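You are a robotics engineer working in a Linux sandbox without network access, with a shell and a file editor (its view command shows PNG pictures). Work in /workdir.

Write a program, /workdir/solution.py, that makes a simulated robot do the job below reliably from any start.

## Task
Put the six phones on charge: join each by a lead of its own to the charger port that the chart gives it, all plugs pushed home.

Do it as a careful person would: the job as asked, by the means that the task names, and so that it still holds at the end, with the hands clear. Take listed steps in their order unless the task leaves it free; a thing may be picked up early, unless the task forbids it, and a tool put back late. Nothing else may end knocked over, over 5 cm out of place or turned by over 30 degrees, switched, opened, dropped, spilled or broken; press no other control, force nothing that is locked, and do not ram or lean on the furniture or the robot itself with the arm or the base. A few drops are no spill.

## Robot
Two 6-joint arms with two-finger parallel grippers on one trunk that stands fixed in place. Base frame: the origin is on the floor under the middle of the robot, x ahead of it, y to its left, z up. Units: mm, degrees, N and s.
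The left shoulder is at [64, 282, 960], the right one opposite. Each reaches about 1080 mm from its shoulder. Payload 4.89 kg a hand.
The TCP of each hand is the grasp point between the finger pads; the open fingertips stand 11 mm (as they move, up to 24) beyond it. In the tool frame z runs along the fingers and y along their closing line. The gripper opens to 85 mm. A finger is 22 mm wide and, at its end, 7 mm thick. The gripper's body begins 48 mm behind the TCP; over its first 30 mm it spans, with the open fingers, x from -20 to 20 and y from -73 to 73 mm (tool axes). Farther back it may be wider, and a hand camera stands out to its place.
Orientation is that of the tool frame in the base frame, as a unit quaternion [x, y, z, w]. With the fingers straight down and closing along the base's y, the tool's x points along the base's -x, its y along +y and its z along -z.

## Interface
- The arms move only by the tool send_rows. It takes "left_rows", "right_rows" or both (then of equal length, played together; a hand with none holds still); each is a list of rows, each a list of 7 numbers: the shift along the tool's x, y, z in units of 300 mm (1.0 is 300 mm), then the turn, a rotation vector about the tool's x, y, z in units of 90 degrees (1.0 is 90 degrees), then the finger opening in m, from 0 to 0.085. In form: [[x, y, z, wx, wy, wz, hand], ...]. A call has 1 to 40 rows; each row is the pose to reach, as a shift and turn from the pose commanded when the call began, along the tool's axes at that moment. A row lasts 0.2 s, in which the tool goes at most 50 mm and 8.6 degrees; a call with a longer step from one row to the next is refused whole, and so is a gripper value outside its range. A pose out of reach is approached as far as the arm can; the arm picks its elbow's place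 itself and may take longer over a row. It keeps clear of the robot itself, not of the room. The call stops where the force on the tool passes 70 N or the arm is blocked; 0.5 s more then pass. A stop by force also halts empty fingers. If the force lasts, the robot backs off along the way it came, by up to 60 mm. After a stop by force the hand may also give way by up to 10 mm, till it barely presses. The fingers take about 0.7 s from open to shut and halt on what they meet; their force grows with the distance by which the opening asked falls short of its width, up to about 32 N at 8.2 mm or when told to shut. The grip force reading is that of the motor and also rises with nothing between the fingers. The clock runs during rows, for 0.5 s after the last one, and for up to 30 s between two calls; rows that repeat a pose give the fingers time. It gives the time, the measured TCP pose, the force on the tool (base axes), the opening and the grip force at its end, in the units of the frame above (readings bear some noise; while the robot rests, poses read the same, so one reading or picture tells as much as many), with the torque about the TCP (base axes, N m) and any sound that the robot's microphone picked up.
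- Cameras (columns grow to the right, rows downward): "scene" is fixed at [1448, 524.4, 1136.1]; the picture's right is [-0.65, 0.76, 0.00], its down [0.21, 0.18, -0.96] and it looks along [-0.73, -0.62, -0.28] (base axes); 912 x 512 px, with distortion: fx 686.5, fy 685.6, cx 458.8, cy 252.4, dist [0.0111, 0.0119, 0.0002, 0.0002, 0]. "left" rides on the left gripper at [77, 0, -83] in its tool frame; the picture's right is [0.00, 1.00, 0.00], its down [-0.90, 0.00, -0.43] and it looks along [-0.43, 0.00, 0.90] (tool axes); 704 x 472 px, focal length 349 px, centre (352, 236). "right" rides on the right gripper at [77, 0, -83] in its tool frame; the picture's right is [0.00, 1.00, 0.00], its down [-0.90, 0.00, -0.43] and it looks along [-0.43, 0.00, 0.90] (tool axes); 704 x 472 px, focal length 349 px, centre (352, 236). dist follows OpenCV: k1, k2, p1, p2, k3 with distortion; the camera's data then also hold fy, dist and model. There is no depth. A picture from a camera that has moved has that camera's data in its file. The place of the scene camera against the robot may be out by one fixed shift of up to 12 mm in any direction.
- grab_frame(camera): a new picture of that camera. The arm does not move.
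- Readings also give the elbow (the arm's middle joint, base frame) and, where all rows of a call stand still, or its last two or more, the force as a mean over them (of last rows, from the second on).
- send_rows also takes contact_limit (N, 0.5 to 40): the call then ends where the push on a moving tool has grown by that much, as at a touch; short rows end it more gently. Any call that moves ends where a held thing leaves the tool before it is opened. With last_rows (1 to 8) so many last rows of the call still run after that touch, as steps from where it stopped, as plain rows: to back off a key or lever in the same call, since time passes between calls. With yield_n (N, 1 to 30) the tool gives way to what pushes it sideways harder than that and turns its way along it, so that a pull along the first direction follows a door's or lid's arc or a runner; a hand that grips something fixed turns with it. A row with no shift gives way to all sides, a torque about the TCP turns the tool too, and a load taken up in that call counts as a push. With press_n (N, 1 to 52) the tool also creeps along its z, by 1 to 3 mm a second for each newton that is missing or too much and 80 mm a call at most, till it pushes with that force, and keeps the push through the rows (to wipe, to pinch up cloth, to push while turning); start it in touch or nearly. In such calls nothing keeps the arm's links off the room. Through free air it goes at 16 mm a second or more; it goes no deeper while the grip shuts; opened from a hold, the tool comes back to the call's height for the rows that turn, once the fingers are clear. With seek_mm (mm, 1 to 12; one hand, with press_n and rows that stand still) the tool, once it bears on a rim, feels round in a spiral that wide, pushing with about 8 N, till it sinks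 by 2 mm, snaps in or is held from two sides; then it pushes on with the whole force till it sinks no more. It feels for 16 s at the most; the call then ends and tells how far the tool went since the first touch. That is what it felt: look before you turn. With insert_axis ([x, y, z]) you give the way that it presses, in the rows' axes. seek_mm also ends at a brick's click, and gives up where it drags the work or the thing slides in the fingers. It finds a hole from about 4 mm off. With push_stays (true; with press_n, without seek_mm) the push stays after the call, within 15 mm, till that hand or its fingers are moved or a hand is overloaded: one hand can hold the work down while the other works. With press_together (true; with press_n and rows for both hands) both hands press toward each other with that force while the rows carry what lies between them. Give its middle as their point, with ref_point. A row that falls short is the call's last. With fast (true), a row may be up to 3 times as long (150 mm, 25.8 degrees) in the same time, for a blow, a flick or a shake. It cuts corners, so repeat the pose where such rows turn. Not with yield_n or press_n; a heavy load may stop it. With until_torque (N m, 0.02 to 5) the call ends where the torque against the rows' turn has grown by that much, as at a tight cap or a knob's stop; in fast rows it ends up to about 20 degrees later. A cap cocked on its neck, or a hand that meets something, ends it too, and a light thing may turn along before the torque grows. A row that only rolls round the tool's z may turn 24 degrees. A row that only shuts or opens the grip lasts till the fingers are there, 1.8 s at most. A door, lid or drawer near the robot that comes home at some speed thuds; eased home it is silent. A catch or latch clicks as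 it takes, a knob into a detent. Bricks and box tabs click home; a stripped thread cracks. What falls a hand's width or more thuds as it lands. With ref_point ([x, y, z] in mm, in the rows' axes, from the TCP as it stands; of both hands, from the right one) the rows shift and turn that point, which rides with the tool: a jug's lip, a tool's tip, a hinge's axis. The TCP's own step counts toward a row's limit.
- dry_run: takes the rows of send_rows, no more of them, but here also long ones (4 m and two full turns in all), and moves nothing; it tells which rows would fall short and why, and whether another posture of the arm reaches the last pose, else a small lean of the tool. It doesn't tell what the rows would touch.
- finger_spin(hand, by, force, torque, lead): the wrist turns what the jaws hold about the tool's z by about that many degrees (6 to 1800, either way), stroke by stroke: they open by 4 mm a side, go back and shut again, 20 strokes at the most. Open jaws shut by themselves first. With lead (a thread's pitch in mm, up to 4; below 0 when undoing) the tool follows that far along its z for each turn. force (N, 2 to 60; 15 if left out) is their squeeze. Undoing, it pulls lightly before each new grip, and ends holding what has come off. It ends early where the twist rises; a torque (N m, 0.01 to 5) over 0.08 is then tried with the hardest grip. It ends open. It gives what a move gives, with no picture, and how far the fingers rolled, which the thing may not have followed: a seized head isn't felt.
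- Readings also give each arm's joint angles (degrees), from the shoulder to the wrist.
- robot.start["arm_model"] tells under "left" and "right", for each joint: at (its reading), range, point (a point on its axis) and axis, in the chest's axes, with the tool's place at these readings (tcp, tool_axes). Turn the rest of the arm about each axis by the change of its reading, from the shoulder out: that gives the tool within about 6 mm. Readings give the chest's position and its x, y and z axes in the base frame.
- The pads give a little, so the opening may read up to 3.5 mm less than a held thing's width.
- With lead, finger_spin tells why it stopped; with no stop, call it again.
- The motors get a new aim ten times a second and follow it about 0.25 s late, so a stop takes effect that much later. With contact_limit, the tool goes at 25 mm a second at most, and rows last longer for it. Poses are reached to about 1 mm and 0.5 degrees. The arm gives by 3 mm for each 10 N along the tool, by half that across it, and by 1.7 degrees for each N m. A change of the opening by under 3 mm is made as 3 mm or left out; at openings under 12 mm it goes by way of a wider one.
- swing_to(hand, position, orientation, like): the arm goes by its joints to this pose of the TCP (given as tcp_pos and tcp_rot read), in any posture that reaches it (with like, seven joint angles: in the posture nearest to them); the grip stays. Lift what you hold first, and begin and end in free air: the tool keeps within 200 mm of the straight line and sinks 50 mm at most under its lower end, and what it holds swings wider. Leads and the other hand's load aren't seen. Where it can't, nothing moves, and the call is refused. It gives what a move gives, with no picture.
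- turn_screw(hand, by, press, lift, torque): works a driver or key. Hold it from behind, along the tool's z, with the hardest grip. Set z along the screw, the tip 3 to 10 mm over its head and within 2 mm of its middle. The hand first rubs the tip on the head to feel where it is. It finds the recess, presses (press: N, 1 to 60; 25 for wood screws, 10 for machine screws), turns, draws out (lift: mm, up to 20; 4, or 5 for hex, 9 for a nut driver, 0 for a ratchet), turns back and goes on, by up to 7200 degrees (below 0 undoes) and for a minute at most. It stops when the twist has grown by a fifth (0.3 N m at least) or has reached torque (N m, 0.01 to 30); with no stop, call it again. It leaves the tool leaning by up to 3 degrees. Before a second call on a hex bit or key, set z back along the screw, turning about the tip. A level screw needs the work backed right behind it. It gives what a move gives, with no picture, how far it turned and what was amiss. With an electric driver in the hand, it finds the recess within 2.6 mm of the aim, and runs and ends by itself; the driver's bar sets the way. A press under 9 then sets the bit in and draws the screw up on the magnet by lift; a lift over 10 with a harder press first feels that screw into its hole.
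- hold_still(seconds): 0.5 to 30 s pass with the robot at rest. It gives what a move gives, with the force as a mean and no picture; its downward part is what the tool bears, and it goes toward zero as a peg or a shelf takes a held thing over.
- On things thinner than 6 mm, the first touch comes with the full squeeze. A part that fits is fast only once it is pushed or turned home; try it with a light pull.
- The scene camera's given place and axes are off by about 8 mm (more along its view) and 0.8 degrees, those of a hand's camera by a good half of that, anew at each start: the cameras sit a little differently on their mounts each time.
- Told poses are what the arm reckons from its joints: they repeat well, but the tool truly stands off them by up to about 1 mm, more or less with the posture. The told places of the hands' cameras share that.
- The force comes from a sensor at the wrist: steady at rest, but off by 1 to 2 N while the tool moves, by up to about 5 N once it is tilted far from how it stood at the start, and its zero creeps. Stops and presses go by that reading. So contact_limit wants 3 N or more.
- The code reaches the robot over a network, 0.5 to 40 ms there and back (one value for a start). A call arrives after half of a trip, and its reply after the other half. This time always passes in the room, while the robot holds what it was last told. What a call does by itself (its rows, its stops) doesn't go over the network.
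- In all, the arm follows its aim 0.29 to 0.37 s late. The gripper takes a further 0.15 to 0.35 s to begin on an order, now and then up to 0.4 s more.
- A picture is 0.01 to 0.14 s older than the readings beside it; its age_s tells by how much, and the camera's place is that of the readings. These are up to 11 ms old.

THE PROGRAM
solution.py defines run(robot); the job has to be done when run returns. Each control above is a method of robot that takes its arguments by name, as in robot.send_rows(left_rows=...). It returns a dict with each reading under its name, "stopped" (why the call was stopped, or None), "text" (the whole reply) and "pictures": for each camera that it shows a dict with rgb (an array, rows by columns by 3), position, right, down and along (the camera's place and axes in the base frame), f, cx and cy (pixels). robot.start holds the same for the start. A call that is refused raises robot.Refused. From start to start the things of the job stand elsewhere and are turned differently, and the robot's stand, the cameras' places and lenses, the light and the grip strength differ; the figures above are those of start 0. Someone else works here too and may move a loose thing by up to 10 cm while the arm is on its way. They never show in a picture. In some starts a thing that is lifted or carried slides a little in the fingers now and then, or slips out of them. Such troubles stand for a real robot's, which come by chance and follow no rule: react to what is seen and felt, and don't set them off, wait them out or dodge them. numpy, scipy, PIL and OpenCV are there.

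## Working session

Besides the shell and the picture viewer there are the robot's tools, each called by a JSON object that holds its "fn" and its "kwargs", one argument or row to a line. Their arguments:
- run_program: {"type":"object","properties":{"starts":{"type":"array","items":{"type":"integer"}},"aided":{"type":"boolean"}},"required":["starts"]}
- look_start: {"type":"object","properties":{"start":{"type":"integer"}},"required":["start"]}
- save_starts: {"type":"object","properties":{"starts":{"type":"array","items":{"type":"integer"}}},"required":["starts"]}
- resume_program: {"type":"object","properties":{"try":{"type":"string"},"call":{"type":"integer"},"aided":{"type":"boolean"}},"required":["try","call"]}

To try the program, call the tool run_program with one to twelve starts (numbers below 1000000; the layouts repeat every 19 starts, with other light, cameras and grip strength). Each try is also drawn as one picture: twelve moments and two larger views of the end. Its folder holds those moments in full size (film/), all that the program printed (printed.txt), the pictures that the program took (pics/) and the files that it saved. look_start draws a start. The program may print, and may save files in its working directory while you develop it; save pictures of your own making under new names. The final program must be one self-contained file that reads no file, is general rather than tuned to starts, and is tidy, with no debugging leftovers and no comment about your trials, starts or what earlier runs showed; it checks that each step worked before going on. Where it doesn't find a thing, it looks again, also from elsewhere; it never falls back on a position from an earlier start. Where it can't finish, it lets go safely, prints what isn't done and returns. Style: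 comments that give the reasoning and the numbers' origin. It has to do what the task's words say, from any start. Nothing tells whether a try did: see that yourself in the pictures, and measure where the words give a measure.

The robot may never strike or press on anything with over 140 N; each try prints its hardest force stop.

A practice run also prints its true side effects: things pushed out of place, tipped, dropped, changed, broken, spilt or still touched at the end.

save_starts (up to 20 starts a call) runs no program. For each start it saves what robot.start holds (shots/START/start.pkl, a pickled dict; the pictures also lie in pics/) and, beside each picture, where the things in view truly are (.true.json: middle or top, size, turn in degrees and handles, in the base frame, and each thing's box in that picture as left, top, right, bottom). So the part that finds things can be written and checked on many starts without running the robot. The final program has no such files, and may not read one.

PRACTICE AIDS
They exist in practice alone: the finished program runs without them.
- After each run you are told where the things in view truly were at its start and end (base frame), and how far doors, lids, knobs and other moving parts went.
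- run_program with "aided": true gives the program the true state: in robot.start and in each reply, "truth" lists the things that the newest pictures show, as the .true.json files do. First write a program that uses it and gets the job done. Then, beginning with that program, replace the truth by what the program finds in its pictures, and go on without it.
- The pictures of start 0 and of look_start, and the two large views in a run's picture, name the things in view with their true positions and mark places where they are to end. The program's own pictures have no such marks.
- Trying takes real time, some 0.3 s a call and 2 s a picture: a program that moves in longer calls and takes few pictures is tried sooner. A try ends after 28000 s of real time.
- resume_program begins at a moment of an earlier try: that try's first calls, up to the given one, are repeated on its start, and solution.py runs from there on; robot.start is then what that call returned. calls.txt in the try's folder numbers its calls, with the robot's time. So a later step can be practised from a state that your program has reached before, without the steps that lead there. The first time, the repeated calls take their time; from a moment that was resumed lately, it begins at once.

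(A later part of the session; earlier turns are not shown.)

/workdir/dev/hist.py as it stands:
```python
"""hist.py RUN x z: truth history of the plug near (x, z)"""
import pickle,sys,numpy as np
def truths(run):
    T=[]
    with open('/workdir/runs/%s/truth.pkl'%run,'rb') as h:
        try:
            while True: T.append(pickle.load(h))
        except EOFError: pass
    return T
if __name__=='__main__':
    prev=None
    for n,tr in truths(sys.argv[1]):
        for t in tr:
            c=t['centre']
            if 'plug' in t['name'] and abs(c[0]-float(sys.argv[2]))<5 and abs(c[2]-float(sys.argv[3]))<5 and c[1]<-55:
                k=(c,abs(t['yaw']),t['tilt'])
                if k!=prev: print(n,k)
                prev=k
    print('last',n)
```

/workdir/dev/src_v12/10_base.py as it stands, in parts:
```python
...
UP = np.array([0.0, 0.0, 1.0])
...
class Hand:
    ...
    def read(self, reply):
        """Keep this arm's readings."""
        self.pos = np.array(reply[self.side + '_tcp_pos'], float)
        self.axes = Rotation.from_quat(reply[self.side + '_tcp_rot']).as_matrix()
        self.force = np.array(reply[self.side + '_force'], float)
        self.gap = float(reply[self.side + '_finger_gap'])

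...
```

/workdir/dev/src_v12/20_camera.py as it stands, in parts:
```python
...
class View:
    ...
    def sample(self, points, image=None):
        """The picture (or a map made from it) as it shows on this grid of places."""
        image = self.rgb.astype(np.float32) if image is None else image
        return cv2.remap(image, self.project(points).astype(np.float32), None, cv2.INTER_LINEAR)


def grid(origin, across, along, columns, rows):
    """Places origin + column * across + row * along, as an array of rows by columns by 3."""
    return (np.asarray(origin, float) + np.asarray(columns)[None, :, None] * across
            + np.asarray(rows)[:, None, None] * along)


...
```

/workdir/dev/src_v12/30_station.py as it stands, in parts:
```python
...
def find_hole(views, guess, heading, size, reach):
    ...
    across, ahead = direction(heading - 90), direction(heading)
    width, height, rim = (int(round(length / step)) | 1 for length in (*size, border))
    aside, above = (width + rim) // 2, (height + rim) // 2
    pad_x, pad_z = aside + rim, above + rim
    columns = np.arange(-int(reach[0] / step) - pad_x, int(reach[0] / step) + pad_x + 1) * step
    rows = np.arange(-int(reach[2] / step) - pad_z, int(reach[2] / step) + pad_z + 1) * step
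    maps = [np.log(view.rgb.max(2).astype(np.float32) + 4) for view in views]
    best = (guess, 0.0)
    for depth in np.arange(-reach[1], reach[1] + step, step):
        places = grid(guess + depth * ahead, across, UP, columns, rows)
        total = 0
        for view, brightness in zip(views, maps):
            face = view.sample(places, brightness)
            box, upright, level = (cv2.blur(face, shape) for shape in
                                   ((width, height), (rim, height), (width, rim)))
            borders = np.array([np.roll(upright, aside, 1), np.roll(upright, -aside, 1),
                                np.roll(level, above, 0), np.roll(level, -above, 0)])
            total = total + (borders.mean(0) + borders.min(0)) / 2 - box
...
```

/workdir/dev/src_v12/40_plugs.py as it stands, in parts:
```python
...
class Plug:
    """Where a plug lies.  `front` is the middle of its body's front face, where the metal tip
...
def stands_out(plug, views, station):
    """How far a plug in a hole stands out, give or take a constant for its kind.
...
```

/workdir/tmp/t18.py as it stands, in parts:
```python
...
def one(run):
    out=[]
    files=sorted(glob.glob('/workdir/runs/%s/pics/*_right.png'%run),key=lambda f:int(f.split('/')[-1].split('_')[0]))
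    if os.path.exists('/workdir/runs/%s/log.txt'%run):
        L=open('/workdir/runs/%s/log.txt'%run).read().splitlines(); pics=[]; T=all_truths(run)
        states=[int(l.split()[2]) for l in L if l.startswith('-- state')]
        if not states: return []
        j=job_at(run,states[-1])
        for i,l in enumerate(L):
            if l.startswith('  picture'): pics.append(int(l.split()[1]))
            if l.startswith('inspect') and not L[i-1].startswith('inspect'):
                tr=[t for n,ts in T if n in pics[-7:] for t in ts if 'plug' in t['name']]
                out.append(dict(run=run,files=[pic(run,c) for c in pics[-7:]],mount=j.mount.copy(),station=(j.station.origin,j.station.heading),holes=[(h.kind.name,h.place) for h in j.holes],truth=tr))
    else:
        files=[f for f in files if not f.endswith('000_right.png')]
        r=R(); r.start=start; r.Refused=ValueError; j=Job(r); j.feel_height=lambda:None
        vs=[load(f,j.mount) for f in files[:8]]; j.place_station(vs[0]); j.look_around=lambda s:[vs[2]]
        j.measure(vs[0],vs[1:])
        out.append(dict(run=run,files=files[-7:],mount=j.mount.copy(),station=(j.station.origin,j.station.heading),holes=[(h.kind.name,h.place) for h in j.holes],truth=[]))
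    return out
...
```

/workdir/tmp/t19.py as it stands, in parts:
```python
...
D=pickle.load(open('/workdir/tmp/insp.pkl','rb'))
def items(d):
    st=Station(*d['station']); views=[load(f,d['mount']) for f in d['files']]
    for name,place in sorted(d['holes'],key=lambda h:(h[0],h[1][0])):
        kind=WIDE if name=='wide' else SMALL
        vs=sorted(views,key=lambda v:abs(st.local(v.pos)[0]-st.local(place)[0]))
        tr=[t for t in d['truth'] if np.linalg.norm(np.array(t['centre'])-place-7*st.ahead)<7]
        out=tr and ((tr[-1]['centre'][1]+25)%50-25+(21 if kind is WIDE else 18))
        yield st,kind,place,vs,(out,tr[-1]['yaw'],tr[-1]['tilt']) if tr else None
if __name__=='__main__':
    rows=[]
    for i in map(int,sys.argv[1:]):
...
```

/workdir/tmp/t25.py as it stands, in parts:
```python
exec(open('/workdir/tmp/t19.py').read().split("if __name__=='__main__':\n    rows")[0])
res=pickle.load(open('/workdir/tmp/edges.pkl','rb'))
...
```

```bash
cd /workdir && python - <<'E'
p='src/30_station.py'
s=open(p).read()
old="    for depth in np.arange(-reach[1], reach[1] + step, step):\n"
new="    for depth in np.arange(-reach[1], reach[1] + step, step) if views else ():\n"
assert old in s
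s=s.replace(old,new)
open(p,'w').write(s)
E
cat dev/off.py; for r in runs/047_*; do echo $r $(head -40 $r/calls.txt | awk '{printf "%s", substr($4,1,1)}'); done; cat src/10_base.py
```

```text
"""offline access to a run's pictures"""
exec(open('/workdir/dev/lib.py').read())
import re; sys.path.insert(0,'/workdir/dev'); from p import pic
LOG[0]=open('/dev/null','w')
def state(run,n=None):
    fs=sorted(glob.glob('/workdir/runs/%s/state_*.pkl'%run),key=lambda f:int(re.findall(r'state_(\d+)',f)[0]))
    return pickle.load(open(fs[0] if n is None else '/workdir/runs/%s/state_%03d.pkl'%(run,n),'rb'))
def top_of(run,call):
    D=state(run); st=Station(*D['station'][:2]); st.cast=D['station'][2]
    return Tabletop(load(pic(run,call),D['mount']),st)
def closes(run):
    """(pics, found plug, truth offset or None)"""
    L=open('/workdir/runs/%s/log.txt'%run).read().splitlines(); pics=[]; out=[]
    for i,l in enumerate(L):
        if l.startswith('  picture'): pics.append(int(l.split()[1]))
        m=re.match(r'close (\w)(\w)\(([-\d]+),([-\d]+),([-\d]+) q([-\d.]+)',l)
        if m: out.append((pics[-2:],m.groups(),[x for x in L[i+1:i+4] if 'truth' in x]))
    return out
runs/047_start3012 sssgsgsgsgsgsgsgsgssssgsgsgsgsgssssssgsg
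runs/047_start3013 sssgsgsgsgsgsgsgsgsgssssgsgsgsssssssssss
runs/047_start3014 sssgsgsgsgsgsgsgsgssssgsgsgsssssssssssss
runs/047_start3015 sssgsgsgsgsgsgsgsgssssgsgsgsssssssssssss
runs/047_start3016 sssgsgsgsgsgsgsgsgssssgsgsgsssssssssssss
runs/047_start3017 sssgsgsgsgsgsgsgsgssssgsgsgsssssssssssss
runs/047_start3018 sssgsgsgsgsgsgsgsgssssgsgsgsssssssssssss
runs/047_start3019 sssgsgsgsgsgsgsgsgssssgsgsgsgsgsssssssss
runs/047_start3020 sssgsgsgsgsgsgsgsgssssgsgsgsssssssssssss
runs/047_start3021 sssgsgsgsgsgsgsgsgssssgsgsgsssssssssssss
runs/047_start3022 sssgsgsgsgsgsgsgsgssssgsgsgsssssssssssss
runs/047_start3023 sssgsgsgsgsgsgsgsgssssgsgsgsssssssssssss
"""Put six phones on charge: each by a lead of its own, to the port that the chart names.

The right hand does the work, and its camera all the looking:

1. It looks at the station from several sides, works out from those pictures how the camera really
   sits on its mount, measures the ports and the phones' sockets, and reads the chart.
2. It takes the leads one by one, and finds their plugs afresh before every grasp.  A plug that is
   out of reach or hemmed in is first slid into the open with a fingertip.
3. It feels each plug into its hole and pushes until the snap is heard.  The grip's width tells of
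   a slip, and a pop of a plug that has come out again; either is put right.
4. It looks at all the seated plugs from close by, puts in afresh any that stands askew, and pushes
   home any that stands out.

Units are mm, degrees and N, and places are in the base frame.
"""
import contextlib
import functools
import itertools

import cv2
import numpy as np
from scipy.optimize import least_squares, linear_sum_assignment
from scipy.spatial.transform import Rotation
import sys, time, pickle, traceback  #D
np.set_printoptions(suppress=True, precision=1, linewidth=200)  #D
LOG = [None]  #D
def log(*a): print(*a, file=LOG[0])  #D

UP = np.array([0.0, 0.0, 1.0])

# The fingers, felt against the table: with a nearly shut grip their tips stand 24.8 mm beyond the
# TCP and are 22 mm wide and 5.8 mm thick.
FINGER_LENGTH, FINGER_WIDTH, FINGER_THICK = 24.8, 22.0, 5.8


class Trouble(Exception):
    """A step did not work; the message says what was seen or felt."""


# In a picture that shows nothing to measure, the fits fail with one of the other two.
FAILURES = (Trouble, ValueError, cv2.error)


def direction(heading):
    """The level unit vector at this angle from the base's x."""
    return np.array([np.cos(np.radians(heading)), np.sin(np.radians(heading)), 0.0])


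def heading_of(vector):
    """The angle from the base's x at which this vector points, as seen from above."""
    return np.degrees(np.arctan2(vector[1], vector[0]))


def wrapped(angle):
    """The same angle between -180 and 180 degrees."""
    return (angle + 180.0) % 360.0 - 180.0


def hand_frame(heading, pitch=0.0, roll=0.0):
    """Tool axes with the fingers down and the camera's side of the hand toward `heading`.

    Pitch tilts the fingers toward the heading, roll tilts them to the right of it.  At the
    working heading of about 90 degrees, a positive roll thus points them away from the robot.
    """
    ahead = direction(heading)
    upright = np.column_stack([ahead, np.cross(ahead, UP), -UP])
    return upright @ Rotation.from_euler('XY', [-roll, pitch], degrees=True).as_matrix()


class Hand:
    """One arm, moved through poses given in the base frame."""

    def __init__(self, robot, side):
        self.robot, self.side = robot, side
        self.read(robot.start)
        self.aim, self.aim_axes = self.pos, self.axes
        self.opening = min(self.gap, 85.0)
        chest = np.array(robot.start['chest position'])
        self.shoulder = chest + np.array(robot.start['arm_model'][side]['point'][0])
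        self.snaps = 0  # how many plugs were heard to go home
        self.pops = []  # where the hand was when plugs were heard to come out
        self.pressed = False  # whether the last call ended under load

    def read(self, reply):
        """Keep this arm's readings."""
        self.pos = np.array(reply[self.side + '_tcp_pos'], float)
        self.axes = Rotation.from_quat(reply[self.side + '_tcp_rot']).as_matrix()
        self.force = np.array(reply[self.side + '_force'], float)
        self.gap = float(reply[self.side + '_finger_gap'])

    def bearing(self, wrist):
        """The heading of the right arm's plane, which passes 133.8 mm beside the wrist."""
        outward = wrist - self.shoulder
        return heading_of(outward) - np.degrees(np.arcsin(133.8 / np.hypot(*outward[:2])))

    def forearm(self, pos, axes):
        """Both ends of the right forearm at this pose of the tool, or None if it is out of reach.

        From the arm model: the wrist's last axis lies 242 mm behind the TCP, and a 100 mm link
        leads on to the forearm.  Upper arm and forearm are 425 and 392 mm long; 7 mm are kept in
        hand, as a straight arm cannot push.  The last joint cannot bring the hand's heading
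        within 5 degrees of the arm's bearing, and another 5 are kept in hand.
        """
        bearing = self.bearing(pos - 242.0 * axes[:, 2])
        wrist, outward = pos - 242.0 * axes[:, 2] - self.shoulder, direction(bearing)
        link = np.array([-axes[2, 2], axes[:, 2] @ outward])
        out, up = np.array([wrist @ outward, wrist[2]]) - 100.0 * link / np.linalg.norm(link)
        span = np.hypot(out, up)
        twist = (heading_of(axes[:, 0]) - bearing) % 360
        if span > 810.0 or not 10 < twist < 350:
            return None
        rise = np.arctan2(up, out) + np.arccos((425 ** 2 + span ** 2 - 392 ** 2) / (850 * span))
        return (self.shoulder + 425 * (np.cos(rise) * outward + np.sin(rise) * UP),
                self.shoulder + out * outward + up * UP)

    def leaned(self, pos, axes):
        """These axes, leaning away from the robot by as much as it takes to reach `pos`."""
        leans = Rotation.from_euler('y', -np.arange(0, 51, 2)[:, None], degrees=True).as_matrix()
        return next((choice for choice in leans @ axes if self.forearm(pos, choice)), axes)

    def send(self, rows, **options):
        """Play rows of (place, axes, opening); tell whether they ran to their end."""
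        table = []
        for pos, axes, opening in rows:
            shift = self.aim_axes.T @ (pos - self.aim) / 300.0
            turn = Rotation.from_matrix(self.aim_axes.T @ axes).as_rotvec(degrees=True) / 90.0
            table.append([*map(float, shift), *map(float, turn), float(opening) / 1000.0])
        try:
            reply = self.robot.send_rows(**{self.side + '_rows': table}, **options)
        except self.robot.Refused as refusal:
            raise Trouble('a move was refused: %s' % refusal)
        self.read(reply)
        heard = ' '.join(line for line in reply['text'].splitlines() if line.startswith('heard'))
        self.snaps += heard.count('snap')
        self.pops += [self.pos] * heard.count('pop')
        self.aim, self.aim_axes, self.opening = rows[-1]
        log('   ', self.side[0], len(rows), 'aim', self.aim, 'at', self.pos, 'F', self.force, 'gap', self.gap, 't', reply['clock'], (reply['stopped'] or '')[:70], [l for l in reply['text'].splitlines() if l.startswith('heard')] or '')  #D
        # Rows count from the commanded pose.  After a stop or a press that is only known from the
        # readings; otherwise it is nudged toward them, which evens out their 0.3 mm of scatter.
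        lost, self.pressed = self.pressed, bool(reply['stopped']) or 'press_n' in options
        share = 1.0 if lost or self.pressed or np.linalg.norm(self.pos - self.aim) > 1 else 0.3
        error = Rotation.from_matrix(self.aim_axes.T @ self.axes).as_rotvec()
        self.aim = self.aim + share * (self.pos - self.aim)
        self.aim_axes = self.aim_axes @ Rotation.from_rotvec(share * error).as_matrix()
        return not reply['stopped']

    def travel(self, *legs, **options):
        """Go through the legs, each made by `leg`; tell whether no stop cut that short.

        A call takes 40 rows, each of at most 50 mm and 8.6 degrees.
        """
        rows, pos, axes, opening = [], self.aim, self.aim_axes, self.opening
        for to, to_axes, to_opening, step, dwell in legs:
            to = pos if to is None else np.asarray(to, float)
            opening = opening if to_opening is None else to_opening
            turn = Rotation.from_matrix(axes.T @ (axes if to_axes is None else to_axes)).as_rotvec()
            count = int(max(1, np.ceil(np.linalg.norm(to - pos) / step),
                            np.ceil(np.degrees(np.linalg.norm(turn)) / min(8.0, 2 * step))))
            for share in np.arange(1, count + 1) / count:
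                rows.append((pos + share * (to - pos),
                             axes @ Rotation.from_rotvec(share * turn).as_matrix(), opening))
            rows += [rows[-1]] * dwell
            pos, axes = rows[-1][:2]
        return all(self.send(rows[first:first + 40], **options)
                   for first in range(0, len(rows), 40))

    def move(self, *legs, turning=False):
        """Like travel, through free air, where the last pose must be reached."""
        goal = [pos for pos, *_ in legs if pos is not None]
        if legs[0][1] is not None and not turning:
            self.turn_toward(legs[0][1])
        if not self.travel(*legs) or (goal and np.linalg.norm(self.pos - goal[-1]) > 4):
            raise Trouble('the %s hand was held up at %s' % (self.side, self.pos.round()))

    def turn_toward(self, axes):
        """Turn half way on the spot, if the short way to these axes may pass the wrist's limit."""
        bearing = self.bearing(self.pos)
        now, then = ((heading_of(frame[:, 0]) - bearing) % 360 for frame in (self.axes, axes))
        if abs(then - now) > 150:
            half_way = self.leaned(self.pos, hand_frame(bearing + (now + then) / 2))
            self.move(leg(self.pos, half_way), turning=True)

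    def grip(self, opening):
        """Set the opening on the spot; such a row lasts until the fingers are there."""
        self.travel(leg(opening=opening))


def leg(pos=None, axes=None, opening=None, step=45.0, dwell=0):
    """A straight stretch: `step` mm (or twice as many degrees) a row, then `dwell` rows at rest,
    since the arm lags its aim by about two rows and would cut the corner.  What is not given stays
    as it is."""
    return pos, axes, opening, step, dwell
```

```bash
cd /workdir && sed -i 's|vs=\[load(f,j.mount) for f in files\[:8\]\]; j.place_station(vs\[0\]);|vs=[load(f,j.mount) for f in files[:9]]; vs=vs[:8] if j.place_station(vs[0]) else vs[1:]; j.place_station(vs[0]);|' tmp/t18.py && python tmp/t18.py 047; cat > tmp/t26.py <<'E'
exec(open('/workdir/tmp/t19.py').read().split("if __name__=='__main__':\n    rows")[0])
from multiprocessing import Pool
cv2.setNumThreads(1)
def one(i):
    its=list(items(D[i])); br=[]
    for st,kind,place,vs,t in its:
        g=grid(place+kind.height/2*UP,st.across,st.ahead,np.arange(-3,3,.5),np.arange(4,18,.5))
        br.append(np.median(vs[0].sample(g)))
    B=np.array(br).reshape(2,6); W=(B>(B.max(1,keepdims=True)+B.min(1,keepdims=True))/2.3).ravel()
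    return [stands_out(Plug(kind,place,st.heading,W[k],1.0),vs[:3],st) for k,(st,kind,place,vs,t) in enumerate(its)],W
with Pool(4) as p: R=p.map(one,range(len(D)))
print(' '*11+'teal  pink  white yell  blue  red   p6    p5    p4    p3    p2    p1')
for d,(a,W) in zip(D,R):
    a=np.array(a); r=a-np.repeat(np.median(a.reshape(2,6),1),6)
    print(d['run'][4:].ljust(10),' '.join('%4.1f%s'%(r[k],'bw'[int(W[k])]) for k in range(12)), np.median(a.reshape(2,6),1).round(1))
E
python tmp/t26.py; python tmp/t19.py 0 1 2 3 4 5
```

```text
12 ['047_start3012', '047_start3013', '047_start3014', '047_start3015', '047_start3016', '047_start3017', '047_start3018', '047_start3019', '047_start3020', '047_start3021', '047_start3022', '047_start3023']
           teal  pink  white yell  blue  red   p6    p5    p4    p3    p2    p1
start3012   0.2b -0.0w  0.4w -0.3b  0.0w -0.6b  0.2w -0.1b -0.0b -0.1b  0.1w  0.0w [1.1 0.2]
start3013  -0.4b -0.3w  0.3w  0.3b -0.3w  0.8b  0.1w -0.4b -0.1b -0.4b  0.6w  0.2w [1.  0.1]
start3014  -0.0b -0.5w  0.0w  0.1b -0.4w  0.7b  0.2w -0.1b -0.4b -0.1b  0.4w  0.1w [ 1.3 -0.1]
start3015  -0.2b -0.4w  0.1w  0.5b -0.1w  0.7b  0.1w -0.3b -0.4b -0.0b  0.0w  0.3w [1.2 0. ]
start3016  -0.4b -0.0w  0.0w -0.2b  0.0w  0.4b  0.2w -0.1b -0.1b -0.0b  0.3w  0.0w [1.3 0.1]
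start3017   0.2b -0.2w  0.1w  0.2b -0.1w -0.7b  0.3w -0.2b -0.3b -0.6b  0.2w  0.4w [1.1 0.2]
start3018   0.0b -0.3w -0.0w  0.2b -0.4w  0.4b  0.2w -0.1b -0.4b -0.2b  0.1w  0.2w [1.3 0.1]
start3019   0.1b -0.1w  0.1b -0.1b -0.1w  0.2w  0.2w -0.1b -0.1b  0.2w -0.1b  0.1w [1.2 0. ]
start3020   0.2b  0.1w  0.2w -0.3b -0.1w -0.1b  0.2w -0.4b -0.4b -0.1b  0.3w  0.1w [1.1 0.2]
start3021  -0.8b -0.3w  0.2w  0.7b -0.2w  1.1b  0.3w -0.2b -0.2b -0.1b  0.3w  0.1w [ 1. -0.]
start3022   0.3b -0.7w -0.3w  1.0b -0.6w  0.9b  0.3w -0.3b -0.3b -0.2b  0.5w  0.2w [ 1.2 -0.1]
start3023   0.3b -0.5w -0.3w  0.5b -0.5w  0.6b  0.4w -0.3b -0.2b -0.3b  0.4w  0.2w [ 1.3 -0.1]
047_start3012
047_start3013
047_start3014
047_start3015
047_start3016
047_start3017
```

View /workdir/tmp/m.png

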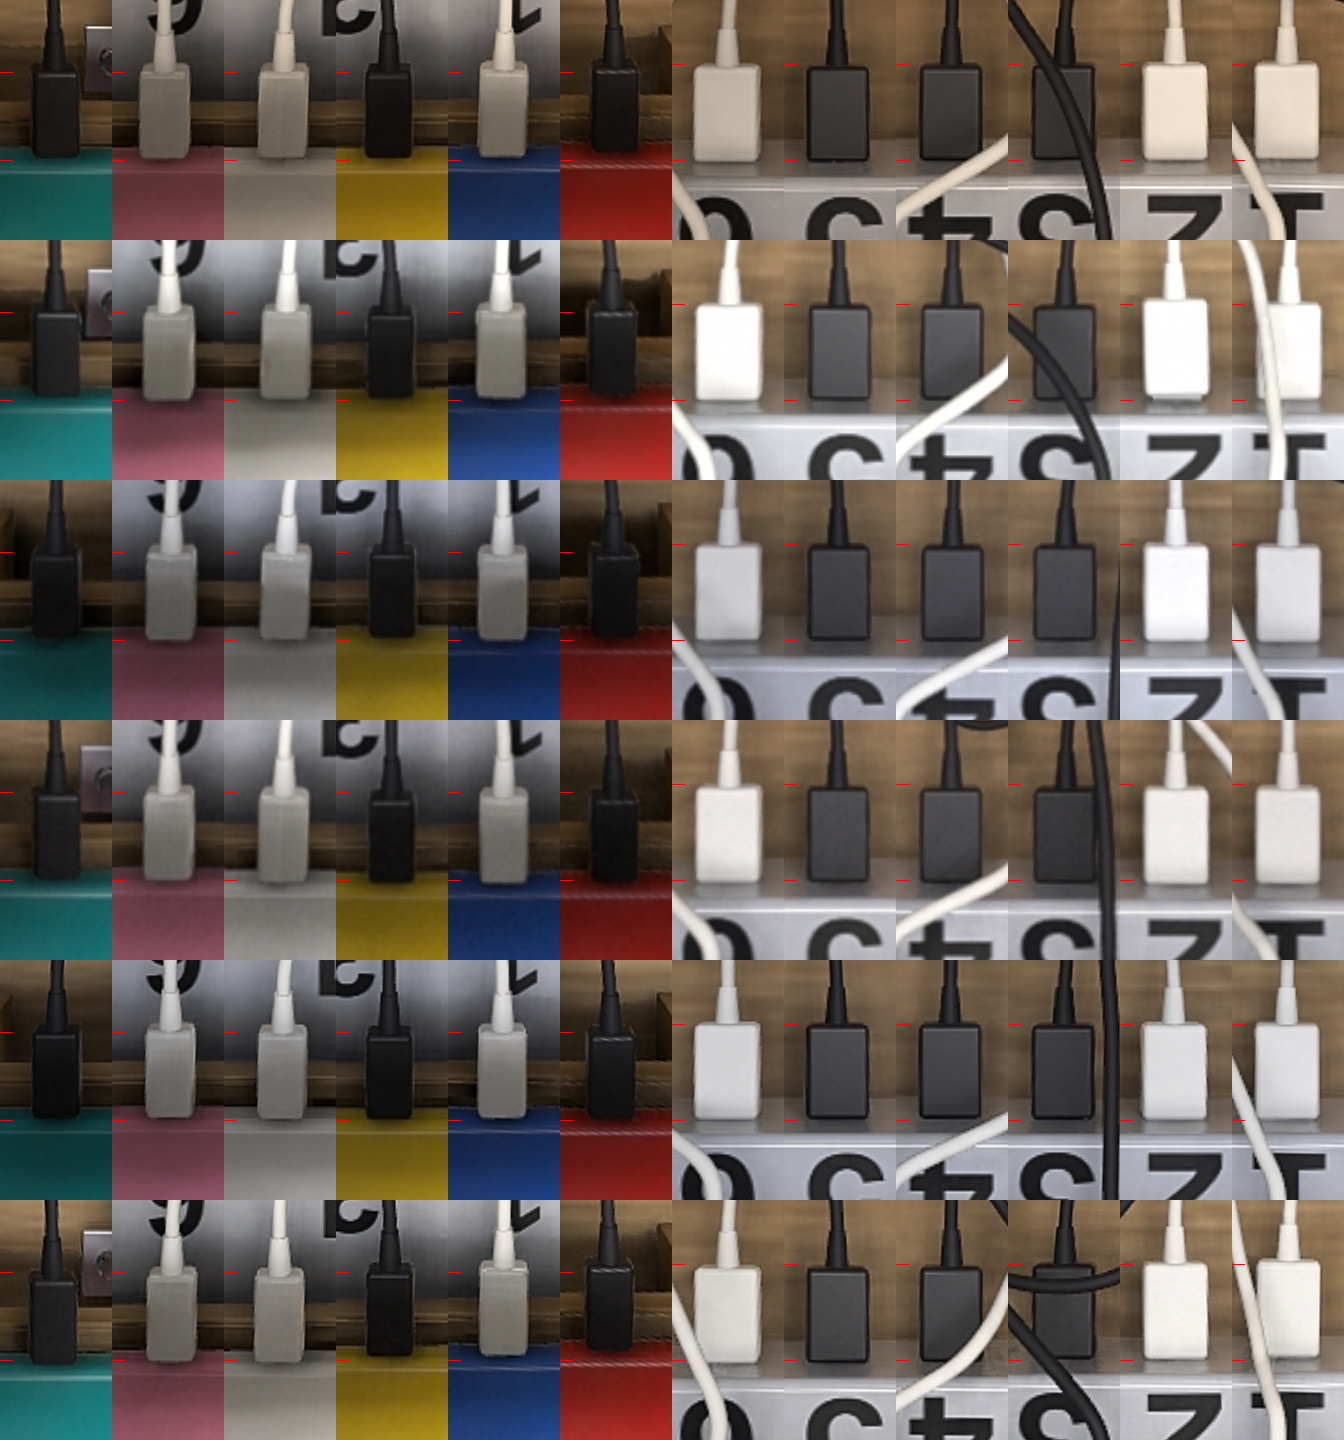

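```bash
cd /workdir; cat src/60_skills.py
```

```text
# --------------------------------------------------------------------------- handling a plug

CARRY_HEIGHT = 92.0  # of the fingertips: over the phones and the cables that hang from them
UPRIGHT_REACH = 927.0  # from the shoulder, of an upright hand at the table, by the arm model
GIVE = 0.42  # mm that arm and pads give for each N along a plug
PLAIN = 900  # the oddness of a grasp turned by 30 degrees; beyond it, sliding first is safer
EASY = 350  # the oddness that a plug is to be left with after a slide
LANDINGS = range(-44, 36, 4)  # how far behind a grasp the open fingers may come down
FOLLOWS = 0.92  # the share of a fingertip's way that a plug pressed under it goes along
# Where a hole is felt for, across and up, in steps of 1.6 mm: its funnel takes a plug from 1.1 mm
# off, so these leave no gap.  The second is well beside it, and shows how deep a miss goes.
POKES = ((0, 0), (-3, 0), (1, 0), (-1, 0), (0, 1), (0, -1), (1, 1), (-1, 1), (1, -1), (-1, -1))

# The gripper as boxes: half width, half depth less half the opening, and the span along the tool.
HULL = np.array([(11, 6, 5, 24.8), (11, 9, -13, 5), (14, 30, -48, -13), (20, 55, -78, -48),
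                 (40, 35, -150, -78), (55, 45, -300, -150)])
FINGER_FRONT = np.array([-FINGER_WIDTH / 2, 0, FINGER_LENGTH])  # between the tips' front corners


class End:
    """One end of a lead, followed from picture to picture and into its hole."""

    def __init__(self, plug, eye):
        self.plug, self.eye = plug, eye  # as last seen, and from where
        self.kind, self.white = plug.kind, plug.white
        self.twin = None
        self.hole = self.goal = None  # the hole that it sits in, and the one that it is meant for
        self.hint = None  # a doubtful sighting, with its eye, that the next close look is to try
        self.searched = []  # where it was sought in vain since it was last in the fingers
        self.shifts = 0  # how often it has been slid
        self.fumbles = 0  # grasps that failed where it is now
        self.setbacks = 0  # failures since it was last in the fingers or set free
        self.failures = 0  # those since it last went into a hole
        self.skew = 0.0  # how askew it looked in its hole; over 1 is too much
        self.short = False  # whether it looked not deep enough
        self.doubts = self.pushes = 0  # how often it was put in afresh, or pushed again, for that


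class Hold:
    """An end in the fingers.  `front` is the middle of its body's front face in the tool's axes;
    the plug is level when the hand has this pitch and roll, unless the hold is only `rough`."""

    def __init__(self, end, front, pitch, roll=0.0, rough=False):
        self.end, self.kind = end, end.kind
        self.front, self.pitch, self.roll, self.rough = front, pitch, roll, rough
        self.source = end.hole  # the hole that it was taken from, if any
        self.deep = bool(roll)  # whether the fingertips stand out well beyond the plug


class Grasp:
    """A way to take a plug by its flanks: with this turn, pitch and roll against the plug."""

    def __init__(self, plug, turn, pitch, roll, table, pitches):
        self.pitch, self.roll = pitch, roll
        self.turn = turn  #D
        kind, skew, heading = plug.kind, np.radians(abs(turn)), plug.heading + turn
        # Only a plug that lay flat, taken nearly square with a pitch that suits its hole, can go
        # straight there.  Any other is levelled first, and has to stand out of the fingers for it.
        flat = not plug.tilt and plug.middle[2] <= table + 5
        self.rough = not (flat and pitch in pitches and roll <= 2)
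        depth = kind.height / 2 - (1.2 if self.rough else 0.4)
        # 4 mm of room on either side of the plug, whose body and tip are 30 mm long.
        self.opening = kind.width * np.cos(skew) + 30 * np.sin(skew) + 8
        self.axes = hand_frame(heading, pitch + plug.tilt, roll)
        # The fingers stay 3 mm short of the plug's front, and more where they will lean over it.
        lead = 3 + 18 * np.tan(np.radians(np.clip(pitch, 0, 15))) - kind.length / 2
        depth -= FINGER_WIDTH * np.sin(np.radians(max(-pitch, 0)))
        corner = plug.middle + hand_frame(heading, plug.tilt) @ [lead, 0, depth]
        lowest = min((self.axes @ [x * FINGER_WIDTH, y * (self.opening / 2 + FINGER_THICK), 0])[2]
                     for x in (0, 1) for y in (-1, 1))
        # Rolled, the lower finger is set right on the table, as it rises while the grip shuts.
        corner[2] = max(corner[2], table + 0.4 - 0.12 * roll - lowest)
        self.pos = corner - self.axes @ FINGER_FRONT
        self.over = self.pos + (kind.height + 1.5) * UP  # here the shut fingers just clear the plug
        # When rolled, the upper finger must still meet 3.4 mm of the flank, whose edges are round.
        raised = ((self.opening - 8 + kind.width) / 2 + FINGER_THICK) * np.sin(np.radians(roll))
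        self.bites = raised < kind.height - 3.4


def plug_axis(pitch):
    """The way from a held plug's tip to its cable, in the tool's axes."""
    return hand_frame(0, pitch).T @ direction(0)


def touches(pos, axes, opening, end):
    """Whether the gripper at this pose would touch that end.

    A sideways push of only 3 N levers a plug out of its seat, so one in a hole is given twice the
    1.5 mm of room that errors of sight ask for.
    """
    points, girths = end.plug.spine()
    x, y, z = ((points - pos) @ axes).T[..., None]
    width, depth, back, front = HULL.T
    room = 3.0 if end.hole else 1.5
    girths = girths[:, None] + room
    return ((abs(x) < width + 1 + room) & (abs(y) < depth + opening / 2 + girths)
            & (z > back) & (z < front + girths)).any()


def overlap(plug, other):
    """Whether two plugs overlap as seen from above."""
    (points, girths), (other_points, other_girths) = plug.spine(), other.spine()
    apart = np.linalg.norm(points[:, None, :2] - other_points[:, :2], axis=2)
    return (apart < girths[:, None] + other_girths).any()


class Handler(Surveyor):
    """The things that the hand can do with one plug."""

    def __init__(self, robot):
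        super().__init__(robot)
        self.ends = []
        self.hold = None
        self.bias = 0.0  # by how much the holes were felt to lie across from their seen places
        self.dice = np.random.default_rng(0)

    def whim(self, end):
        """A random cost that grows with an end's failures, so that no try repeats the last one."""
        return min(end.failures, 4) * self.dice.random()

    def across(self, point):
        """How far along the charger a point lies."""
        return self.station.local(point)[0]

    def overreach(self, plug):
        """By how much a plug lies beyond the reach of an upright hand."""
        return np.linalg.norm((plug.middle - self.hand.shoulder)[:2]) - UPRIGHT_REACH

    def reaches(self, pos, axes):
        """Whether the arm gets to this pose.  Leaning far, it would bring the housing of its
        wrist, which stands out by 70 mm, down on the phones."""
        forearm = self.hand.forearm(pos, axes)
        return (forearm is not None and self.chart.clears(*forearm)
                and not self.station.holds(forearm[1], 70))

    def fits(self, pos, axes, opening, ends=()):
        """Whether the arm reaches this pose, clear of the chart, the furniture and these ends."""
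        if not self.reaches(pos, axes):
            return False
        hull = pos + np.array([[x * width, y * (depth + opening / 2), z]
                               for width, depth, back, front in HULL for x in (-1, 1)
                               for y in (-1, 0, 1) for z in np.linspace(back, front, 4)]) @ axes.T
        return not (self.station.holds(hull, 0.5).any()
                    or any(touches(pos, axes, opening, end) for end in ends))

    def seated(self):
        return [end for end in self.ends if end.hole]

    def loose(self):
        return [end for end in self.ends if not end.hole]

    def rise(self, **options):
        """Lift the hand to the carrying height, back along its fingers as far as they lean away
        from the robot; tell whether it got there."""
        hand, across = self.hand, self.station.across
        lift = self.station.table + CARRY_HEIGHT + FINGER_LENGTH - hand.pos[2]
        lean = max(hand.axes[:, 2] @ across, 0) / max(-hand.axes[2, 2], 0.6)
        legs = (leg(hand.pos + min(lift, 10) * UP, step=5),
                leg(hand.pos + lift * (UP - lean * across), step=30))
        return lift <= 0 or hand.travel(*legs, **options)

    def above(self, pos, axes):
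        """The leg to the carrying height over a pose."""
        over = np.append(pos[:2], self.station.table + CARRY_HEIGHT + FINGER_LENGTH)
        return leg(over, self.hand.leaned(over, axes), step=35, dwell=1)
< truncated lines 208-517 >
...self.reaches(seat + ahead * station.ahead, hand_frame(station.heading, pitch, 1))
                   for ahead in (0, hole.kind.tip_length + 5)):
                good.append(pitch)
        return good

    def press(self, force, way, stretch):
        """Push that way with this force during the leg; return whether a plug snapped in."""
        hand, snaps = self.hand, self.hand.snaps
        hand.travel(stretch, press_n=force, insert_axis=[float(x) for x in hand.aim_axes.T @ way])
        # The commanded pose now lies deeper than the hand, by what the arm gives.
        hand.aim = hand.pos - GIVE * (hand.force @ way) * way
        return hand.snaps > snaps

    def level(self, hole):
        """Press the held plug on the charger's top, with the hand pitched as this hole needs it.

        The plug turns between the pads until it lies flat, and the hand's height then tells how
        deep it sits in them.
        """
        hand, station, hold, kind = self.hand, self.station, self.hold, self.hold.kind
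        cables = [self.across(end.hole.place) for end in self.seated() if end.kind is SMALL]
        choices = itertools.product(self.pitches_for(hole), range(-135, 136, 5))

        def room(across):
            """How far this spot is from the cables that cross the charger, which may bend aside."""
            return min((abs(across - cable) for cable in cables), default=np.inf)

        def detour(choice):
            """Best is a small turn of the plug, near its hole and well clear of cables."""
            pitch, across = choice
            return (8 * abs(pitch - hold.pitch / 2) + abs(across - self.across(hole.place))
                    + 4 * max(38 - room(across), 0))

        for pitch, across in sorted(choices, key=detour):
            axes = hand_frame(station.heading, pitch)
            # It turns about the middle of what the pads cover of it.
            pivot = kind.length / 2 + 5 * (hold.pitch < 0)
            front = hold.front + pivot * (plug_axis(hold.pitch) - plug_axis(pitch))
            # At the charger's front edge, the tip stays 8 mm clear of the shelf.
            flat = station.at(across, -kind.length - 2, CHARGER_TOP + kind.height / 2)
            pos = flat - axes @ front
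            if room(across) > 27 and self.reaches(pos + 25 * UP, axes) and self.reaches(pos, axes):
                break
        else:
            return
        # Until it has turned, one end of the plug hangs lower.
        hover = pos + (16 + 0.4 * abs(pitch - hold.pitch)) * UP
        hand.move(self.above(pos, axes), leg(hover, axes, step=20, dwell=1))
        self.peek('before level')  #D
        # Against the full grip, 10 N turn it only half way; 30 N leave it within a degree.
        self.press(30, -UP, leg(dwell=12))
        deeper = flat[2] - (hand.pos + hand.axes @ front)[2]
        log('level', across, hold.pitch, pitch, '%.1f' % deeper)  #D
        hold.front, hold.pitch, hold.rough = front + hand.axes.T @ (deeper * UP), pitch, False
        hand.travel(leg(pos + 8 * UP, step=5), self.above(pos, axes))
        self.check_hold()

    def depth_in(self, hole):
        """How far the held plug's tip has got beyond the hole's rim."""
        return self.hold.kind.tip_length - (self.held_front() - hole.place) @ self.station.ahead

    def rock(self, hole):
        """Push a plug that has found the opening, and rock it; return whether it snapped in.

        The snap takes some 16 N, and a plug that is more than 3 degrees askew jams half way.  One
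        from the table mostly has its nose too low, one from a socket too high.
        """
        hand, station, front = self.hand, self.station, self.hold.front
        pos, axes, nose = hand.pos, hand.axes, 1 if self.hold.deep else -1
        for pitch, roll in ((0, 0), (4, 0), (0, 4), (0, -4), (8, 0), (-4, 0), (-8, 0), (0, 0)):
            turn = Rotation.from_rotvec(nose * pitch * axes[:, 1] + roll * station.ahead,
                                        degrees=True)
            to, to_axes = hole.place + turn.apply(pos - hole.place), turn.as_matrix() @ axes
            if self.reaches(to, to_axes):
                # The push is kept up while the hand turns about the hole.
                slack = hand.aim + hand.aim_axes @ front - (to + to_axes @ front)
                to = to + (slack @ station.ahead) * station.ahead
                snapped = self.press(22, -station.ahead, leg(to, to_axes, step=1.5, dwell=4))
                log('  rock', pitch, roll, 'depth %.1f' % self.depth_in(hole), snapped)  #D
                if snapped:
                    return True
        return False

    def grip_farther_back(self, hole):
        """If the fingers have got deeper than a plug goes, they have slid along it and bear on the
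        hole's rim.  Then they take it 6 mm farther back, while its tip is held by the hole."""
        hand = self.hand
        if self.depth_in(hole) < self.hold.kind.tip_length + 1.5:
            return False
        log('  farther back')  #D
        hand.travel(leg(hand.pos, step=4, dwell=1))
        hand.grip(hand.gap + 4)
        hand.travel(leg(hand.pos + 6 * self.station.ahead, step=3, dwell=1))
        hand.grip(0)
        self.check_hold()
        return True

    def sidesteps(self, hole, end):
        """How far across from a hole the hand may come down with or for this end, the best first.

        Coming straight down, it cannot drive a cable before it.  But it passes beside one that
        hangs from a phone above, and then nudges it away: on the outside of that cable's bend, or
        if it is the end's own cable, on the inside, as it would get a twist otherwise.
        """
        for other in self.seated():
            apart = self.across(other.hole.place) - self.across(hole.place)
            if abs(apart) < 24 and other.hole.place[2] > hole.place[2] + 10:
                outside = self.across(other.hole.place) - self.across(other.twin.plug.middle)
                side = np.copysign(28, -outside if other is end.twin else outside)
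                return [apart + side, apart - side, 0]
        return [0, 20, -20]

    def try_hole(self, hole, attempt):
        """Feel for the hole with the held plug and push it home; return whether it snapped in."""
        hand, station, hold = self.hand, self.station, self.hold
        axes = hand_frame(station.heading, hold.pitch, hold.roll)
        seat = hole.place - axes @ hold.front
        before = seat + self.bias * station.across + (hold.kind.tip_length + 4) * station.ahead
        entries = [before + offset * station.across + 3 * station.ahead
                   for offset in self.sidesteps(hole, hold.end)]
        entry = sorted(entries, key=lambda place: not self.fits(
            place, axes, hole.kind.width + 4, self.seated()))[attempt]
        log('insert', hole.name, seat, self.bias, entry - before)  #D
        hand.move(self.above(entry, axes), leg(entry + 20 * UP, hand.leaned(entry, axes), step=20))
        clear = hand.travel(leg(entry, step=5, dwell=1), leg(before, axes, step=5, dwell=1),
                            contact_limit=6)
        self.check_hold()
        self.peek()  #D

        def drawn_back():
            out = hand.pos + max((before - hand.pos) @ station.ahead, 0) * station.ahead
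            return leg(out, step=6, dwell=1)

        def poke(offset):
            """After a miss, push lightly: the rim could shift the plug in the fingers."""
            if depths:
                hand.travel(drawn_back())
                self.check_hold()
                aside = 1.6 * (offset[0] * station.across + offset[1] * UP)
                hand.move(leg(before + aside, axes, dwell=1))
            snapped = self.press(13 if depths else 22, -station.ahead, leg(dwell=9))
            depths[offset] = self.depth_in(hole)
            log('  try', *offset, 'depth %.1f' % depths[offset], snapped)  #D
            return snapped

        depths, snapped = {}, False
        for offset in POKES if clear else ():
            snapped, deepest = poke(offset), max(depths, key=depths.get)
            # A poke that goes 1.2 mm deeper than another has found the opening, and jammed in it.
            if not snapped and depths[deepest] > min(depths.values()) + 1.2:
                snapped = ((deepest != offset and poke(deepest)) or self.rock(hole)
                           or self.grip_farther_back(hole) and self.rock(hole))
                break
            # One that ends 5 mm short has met something else.
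            if snapped or depths[offset] < -5:
                break
        if snapped:
            self.bias += 0.5 * np.clip((hand.pos - seat) @ station.across - self.bias, -2, 2)
            hand.travel(leg(hand.pos, step=4, dwell=1))
            log('SEATED', hole.name, offset, 'off', hand.pos - seat, 'F', hand.force)  #D
        else:
            self.peek('failed')  #D
            hand.travel(drawn_back(), leg(entry, axes, step=8))
            self.rise()
            if min(depths.values(), default=0) > 4:
                raise Trouble('the %s plug has slid back between the fingers' % hold.kind.name)
        return snapped

    def insert(self, hole):
        """Put the held plug into the hole, push it home and let it go."""
        hold = self.hold
        for attempt in range(3):
            if (attempt or hold.rough) and not hold.deep:
                self.level(hole)
            if self.try_hole(hole, attempt):
                front = hole.place + self.bias * self.station.across
                hole.end, hold.end.hole, hold.end.failures = hold.end, hole, 0
                hold.end.plug = Plug(hold.kind, front, self.station.heading, hold.end.white, 1.0)
                return self.let_go()
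        hole.doubtful = hole.kind is SMALL
        raise Trouble('the plug does not go into %s' % hole.name)

    def unseat(self, end):
        """Note that an end has left its hole.  Its cable would lay it before the charger."""
        front = self.station.at(self.across(end.hole.place), 55, end.kind.height / 2)
        end.plug = end.plug.moved(front - end.plug.front)
        end.hole.end = end.hole = None
        end.fumbles = 0

    def grip_seated(self, end, out=0.0):
        """Close the fingers on a plug that sits in a hole, and may stand so far `out` of it.

        A plug picked off the table lies square to the fingers, so the hand must be upright to put
        it in, and upright it does not reach the farthest holes.  A plug meant for one of those is
        taken with the hand leaning outward.  At 28 degrees the pads bear on two opposite edges of
        the body, straight across its diagonal, and so do not twist it.
        """
        hand, station, kind = self.hand, self.station, end.kind
        # An askew plug bears on the rim with a corner, and stands out by 0.3 mm for each degree.
        out += 0.3 * abs(wrapped(end.plug.heading - station.heading))
        plug = end.plug.moved(out * end.plug.axis)
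        # After a grasp that failed, the fingers keep farther from the rim.
        aim = plug.moved(min(end.fumbles, 3) * plug.axis)
        end.fumbles += 1
        pitches = self.pitches_for(end.hole) if self.pitches_for(end.goal) else []
        if pitches:
            pitch, roll = pitches[0], 0
            grasp = Grasp(aim, 0, pitch, roll, station.table, pitches)
            pos = grasp.pos
            asides = [offset * station.across for offset in self.sidesteps(end.hole, end)]
            asides = [aside for aside in asides
                      if self.reaches(grasp.over + aside + 35 * UP, grasp.axes) or not aside.any()]
            # A grasp that fails is followed by one from another side.
            aside = asides[(end.fumbles - 1) % len(asides)]
            self.come_over(end, grasp.over + UP, grasp.axes, aside)
            hand.grip(grasp.opening)
        else:
            pitch, roll = 0, 28
            axes = hand_frame(station.heading, pitch, roll)
            # 8.5 mm behind the body's front, the lower finger clears the shelf.
            pos = aim.front - axes @ [-19.5, 0, 14]
            hand.move(leg(pos - 40 * axes[:, 2], axes, kind.width + 12, dwell=3))
        if not hand.travel(leg(pos, step=4, dwell=2), contact_limit=5):
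            raise Trouble('the way to the plug in %s is barred' % end.hole.name)
        hand.grip(0)
        if hand.gap < kind.height - 2:
            self.unseat(end)
            raise Trouble('a %s plug has left its hole' % kind.name)
        if abs(hand.gap - kind.width) > 3.5:
            raise Trouble('the plug in %s is not square between the fingers' % end.hole.name)
        self.hold = Hold(end, hand.axes.T @ (plug.front - hand.pos) * [1, 0, 1], pitch, roll)

    def push_home(self, end):
        """Give a plug that has crept out of its seat the same push that first put it there."""
        hand = self.hand
        self.grip_seated(end, 2)
        before = hand.pos  #D
        self.press(22, -self.station.ahead, leg(dwell=9))
        log('PUSHED', end.hole.name, hand.pos - before, hand.force)  #D
        hand.travel(leg(hand.pos, step=4, dwell=1))
        self.check_hold()
        end.fumbles, end.pushes = 0, end.pushes + 1
        self.let_go()

    def draw_out(self, end):
        """Take a plug out of its hole; return whether it sat fast, as a pop tells."""
        hand, pops = self.hand, len(self.hand.pops)
        self.grip_seated(end)
        self.unseat(end)
        hand.move(leg(hand.pos + 22 * self.station.ahead, step=3, dwell=1))
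        self.hold.rough = len(hand.pops) == pops
        del hand.pops[pops:pops + 1]
        self.check_hold()
        self.rise(contact_limit=6)
        return not self.hold.rough

    def hang_out(self, spot):
        """Lift the held plug until its whole lead hangs free, and lower the other end on this spot.

        That draws the other plug out of any tangle and undoes any twist, so that it comes to lie
        flat and on top.  It hangs 400 mm under the hand, and lands 55 mm ahead of it and 10 aside.
        """
        hand, station, hold = self.hand, self.station, self.hold
        axes = hand_frame(station.heading, hold.pitch, hold.roll)
        high = spot - 10 * station.across - 55 * station.ahead + 450 * UP
        lift = leg(high, hand.leaned(high, axes), step=10, dwell=6)
        # The force reading wanders while the hand moves, so one stop may be a false one.
        free = any(hand.travel(lift, contact_limit=4) for _ in range(2))
        log('hang', spot, hand.pos, free)  #D
        self.check_hold()
        twin = hold.end.twin
        if free:
            # The bend of its cable swings it round, away from the side that it is on in the lead.
            turn = station.heading + (70 if twin.kind is WIDE else -50) - twin.plug.heading
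            twin.plug = twin.plug.moved(spot - twin.plug.middle, turn)
        low, low_axes = self.above(hand.pos, axes)[:2]
        hand.move(leg(low, low_axes, step=14, dwell=2))
```

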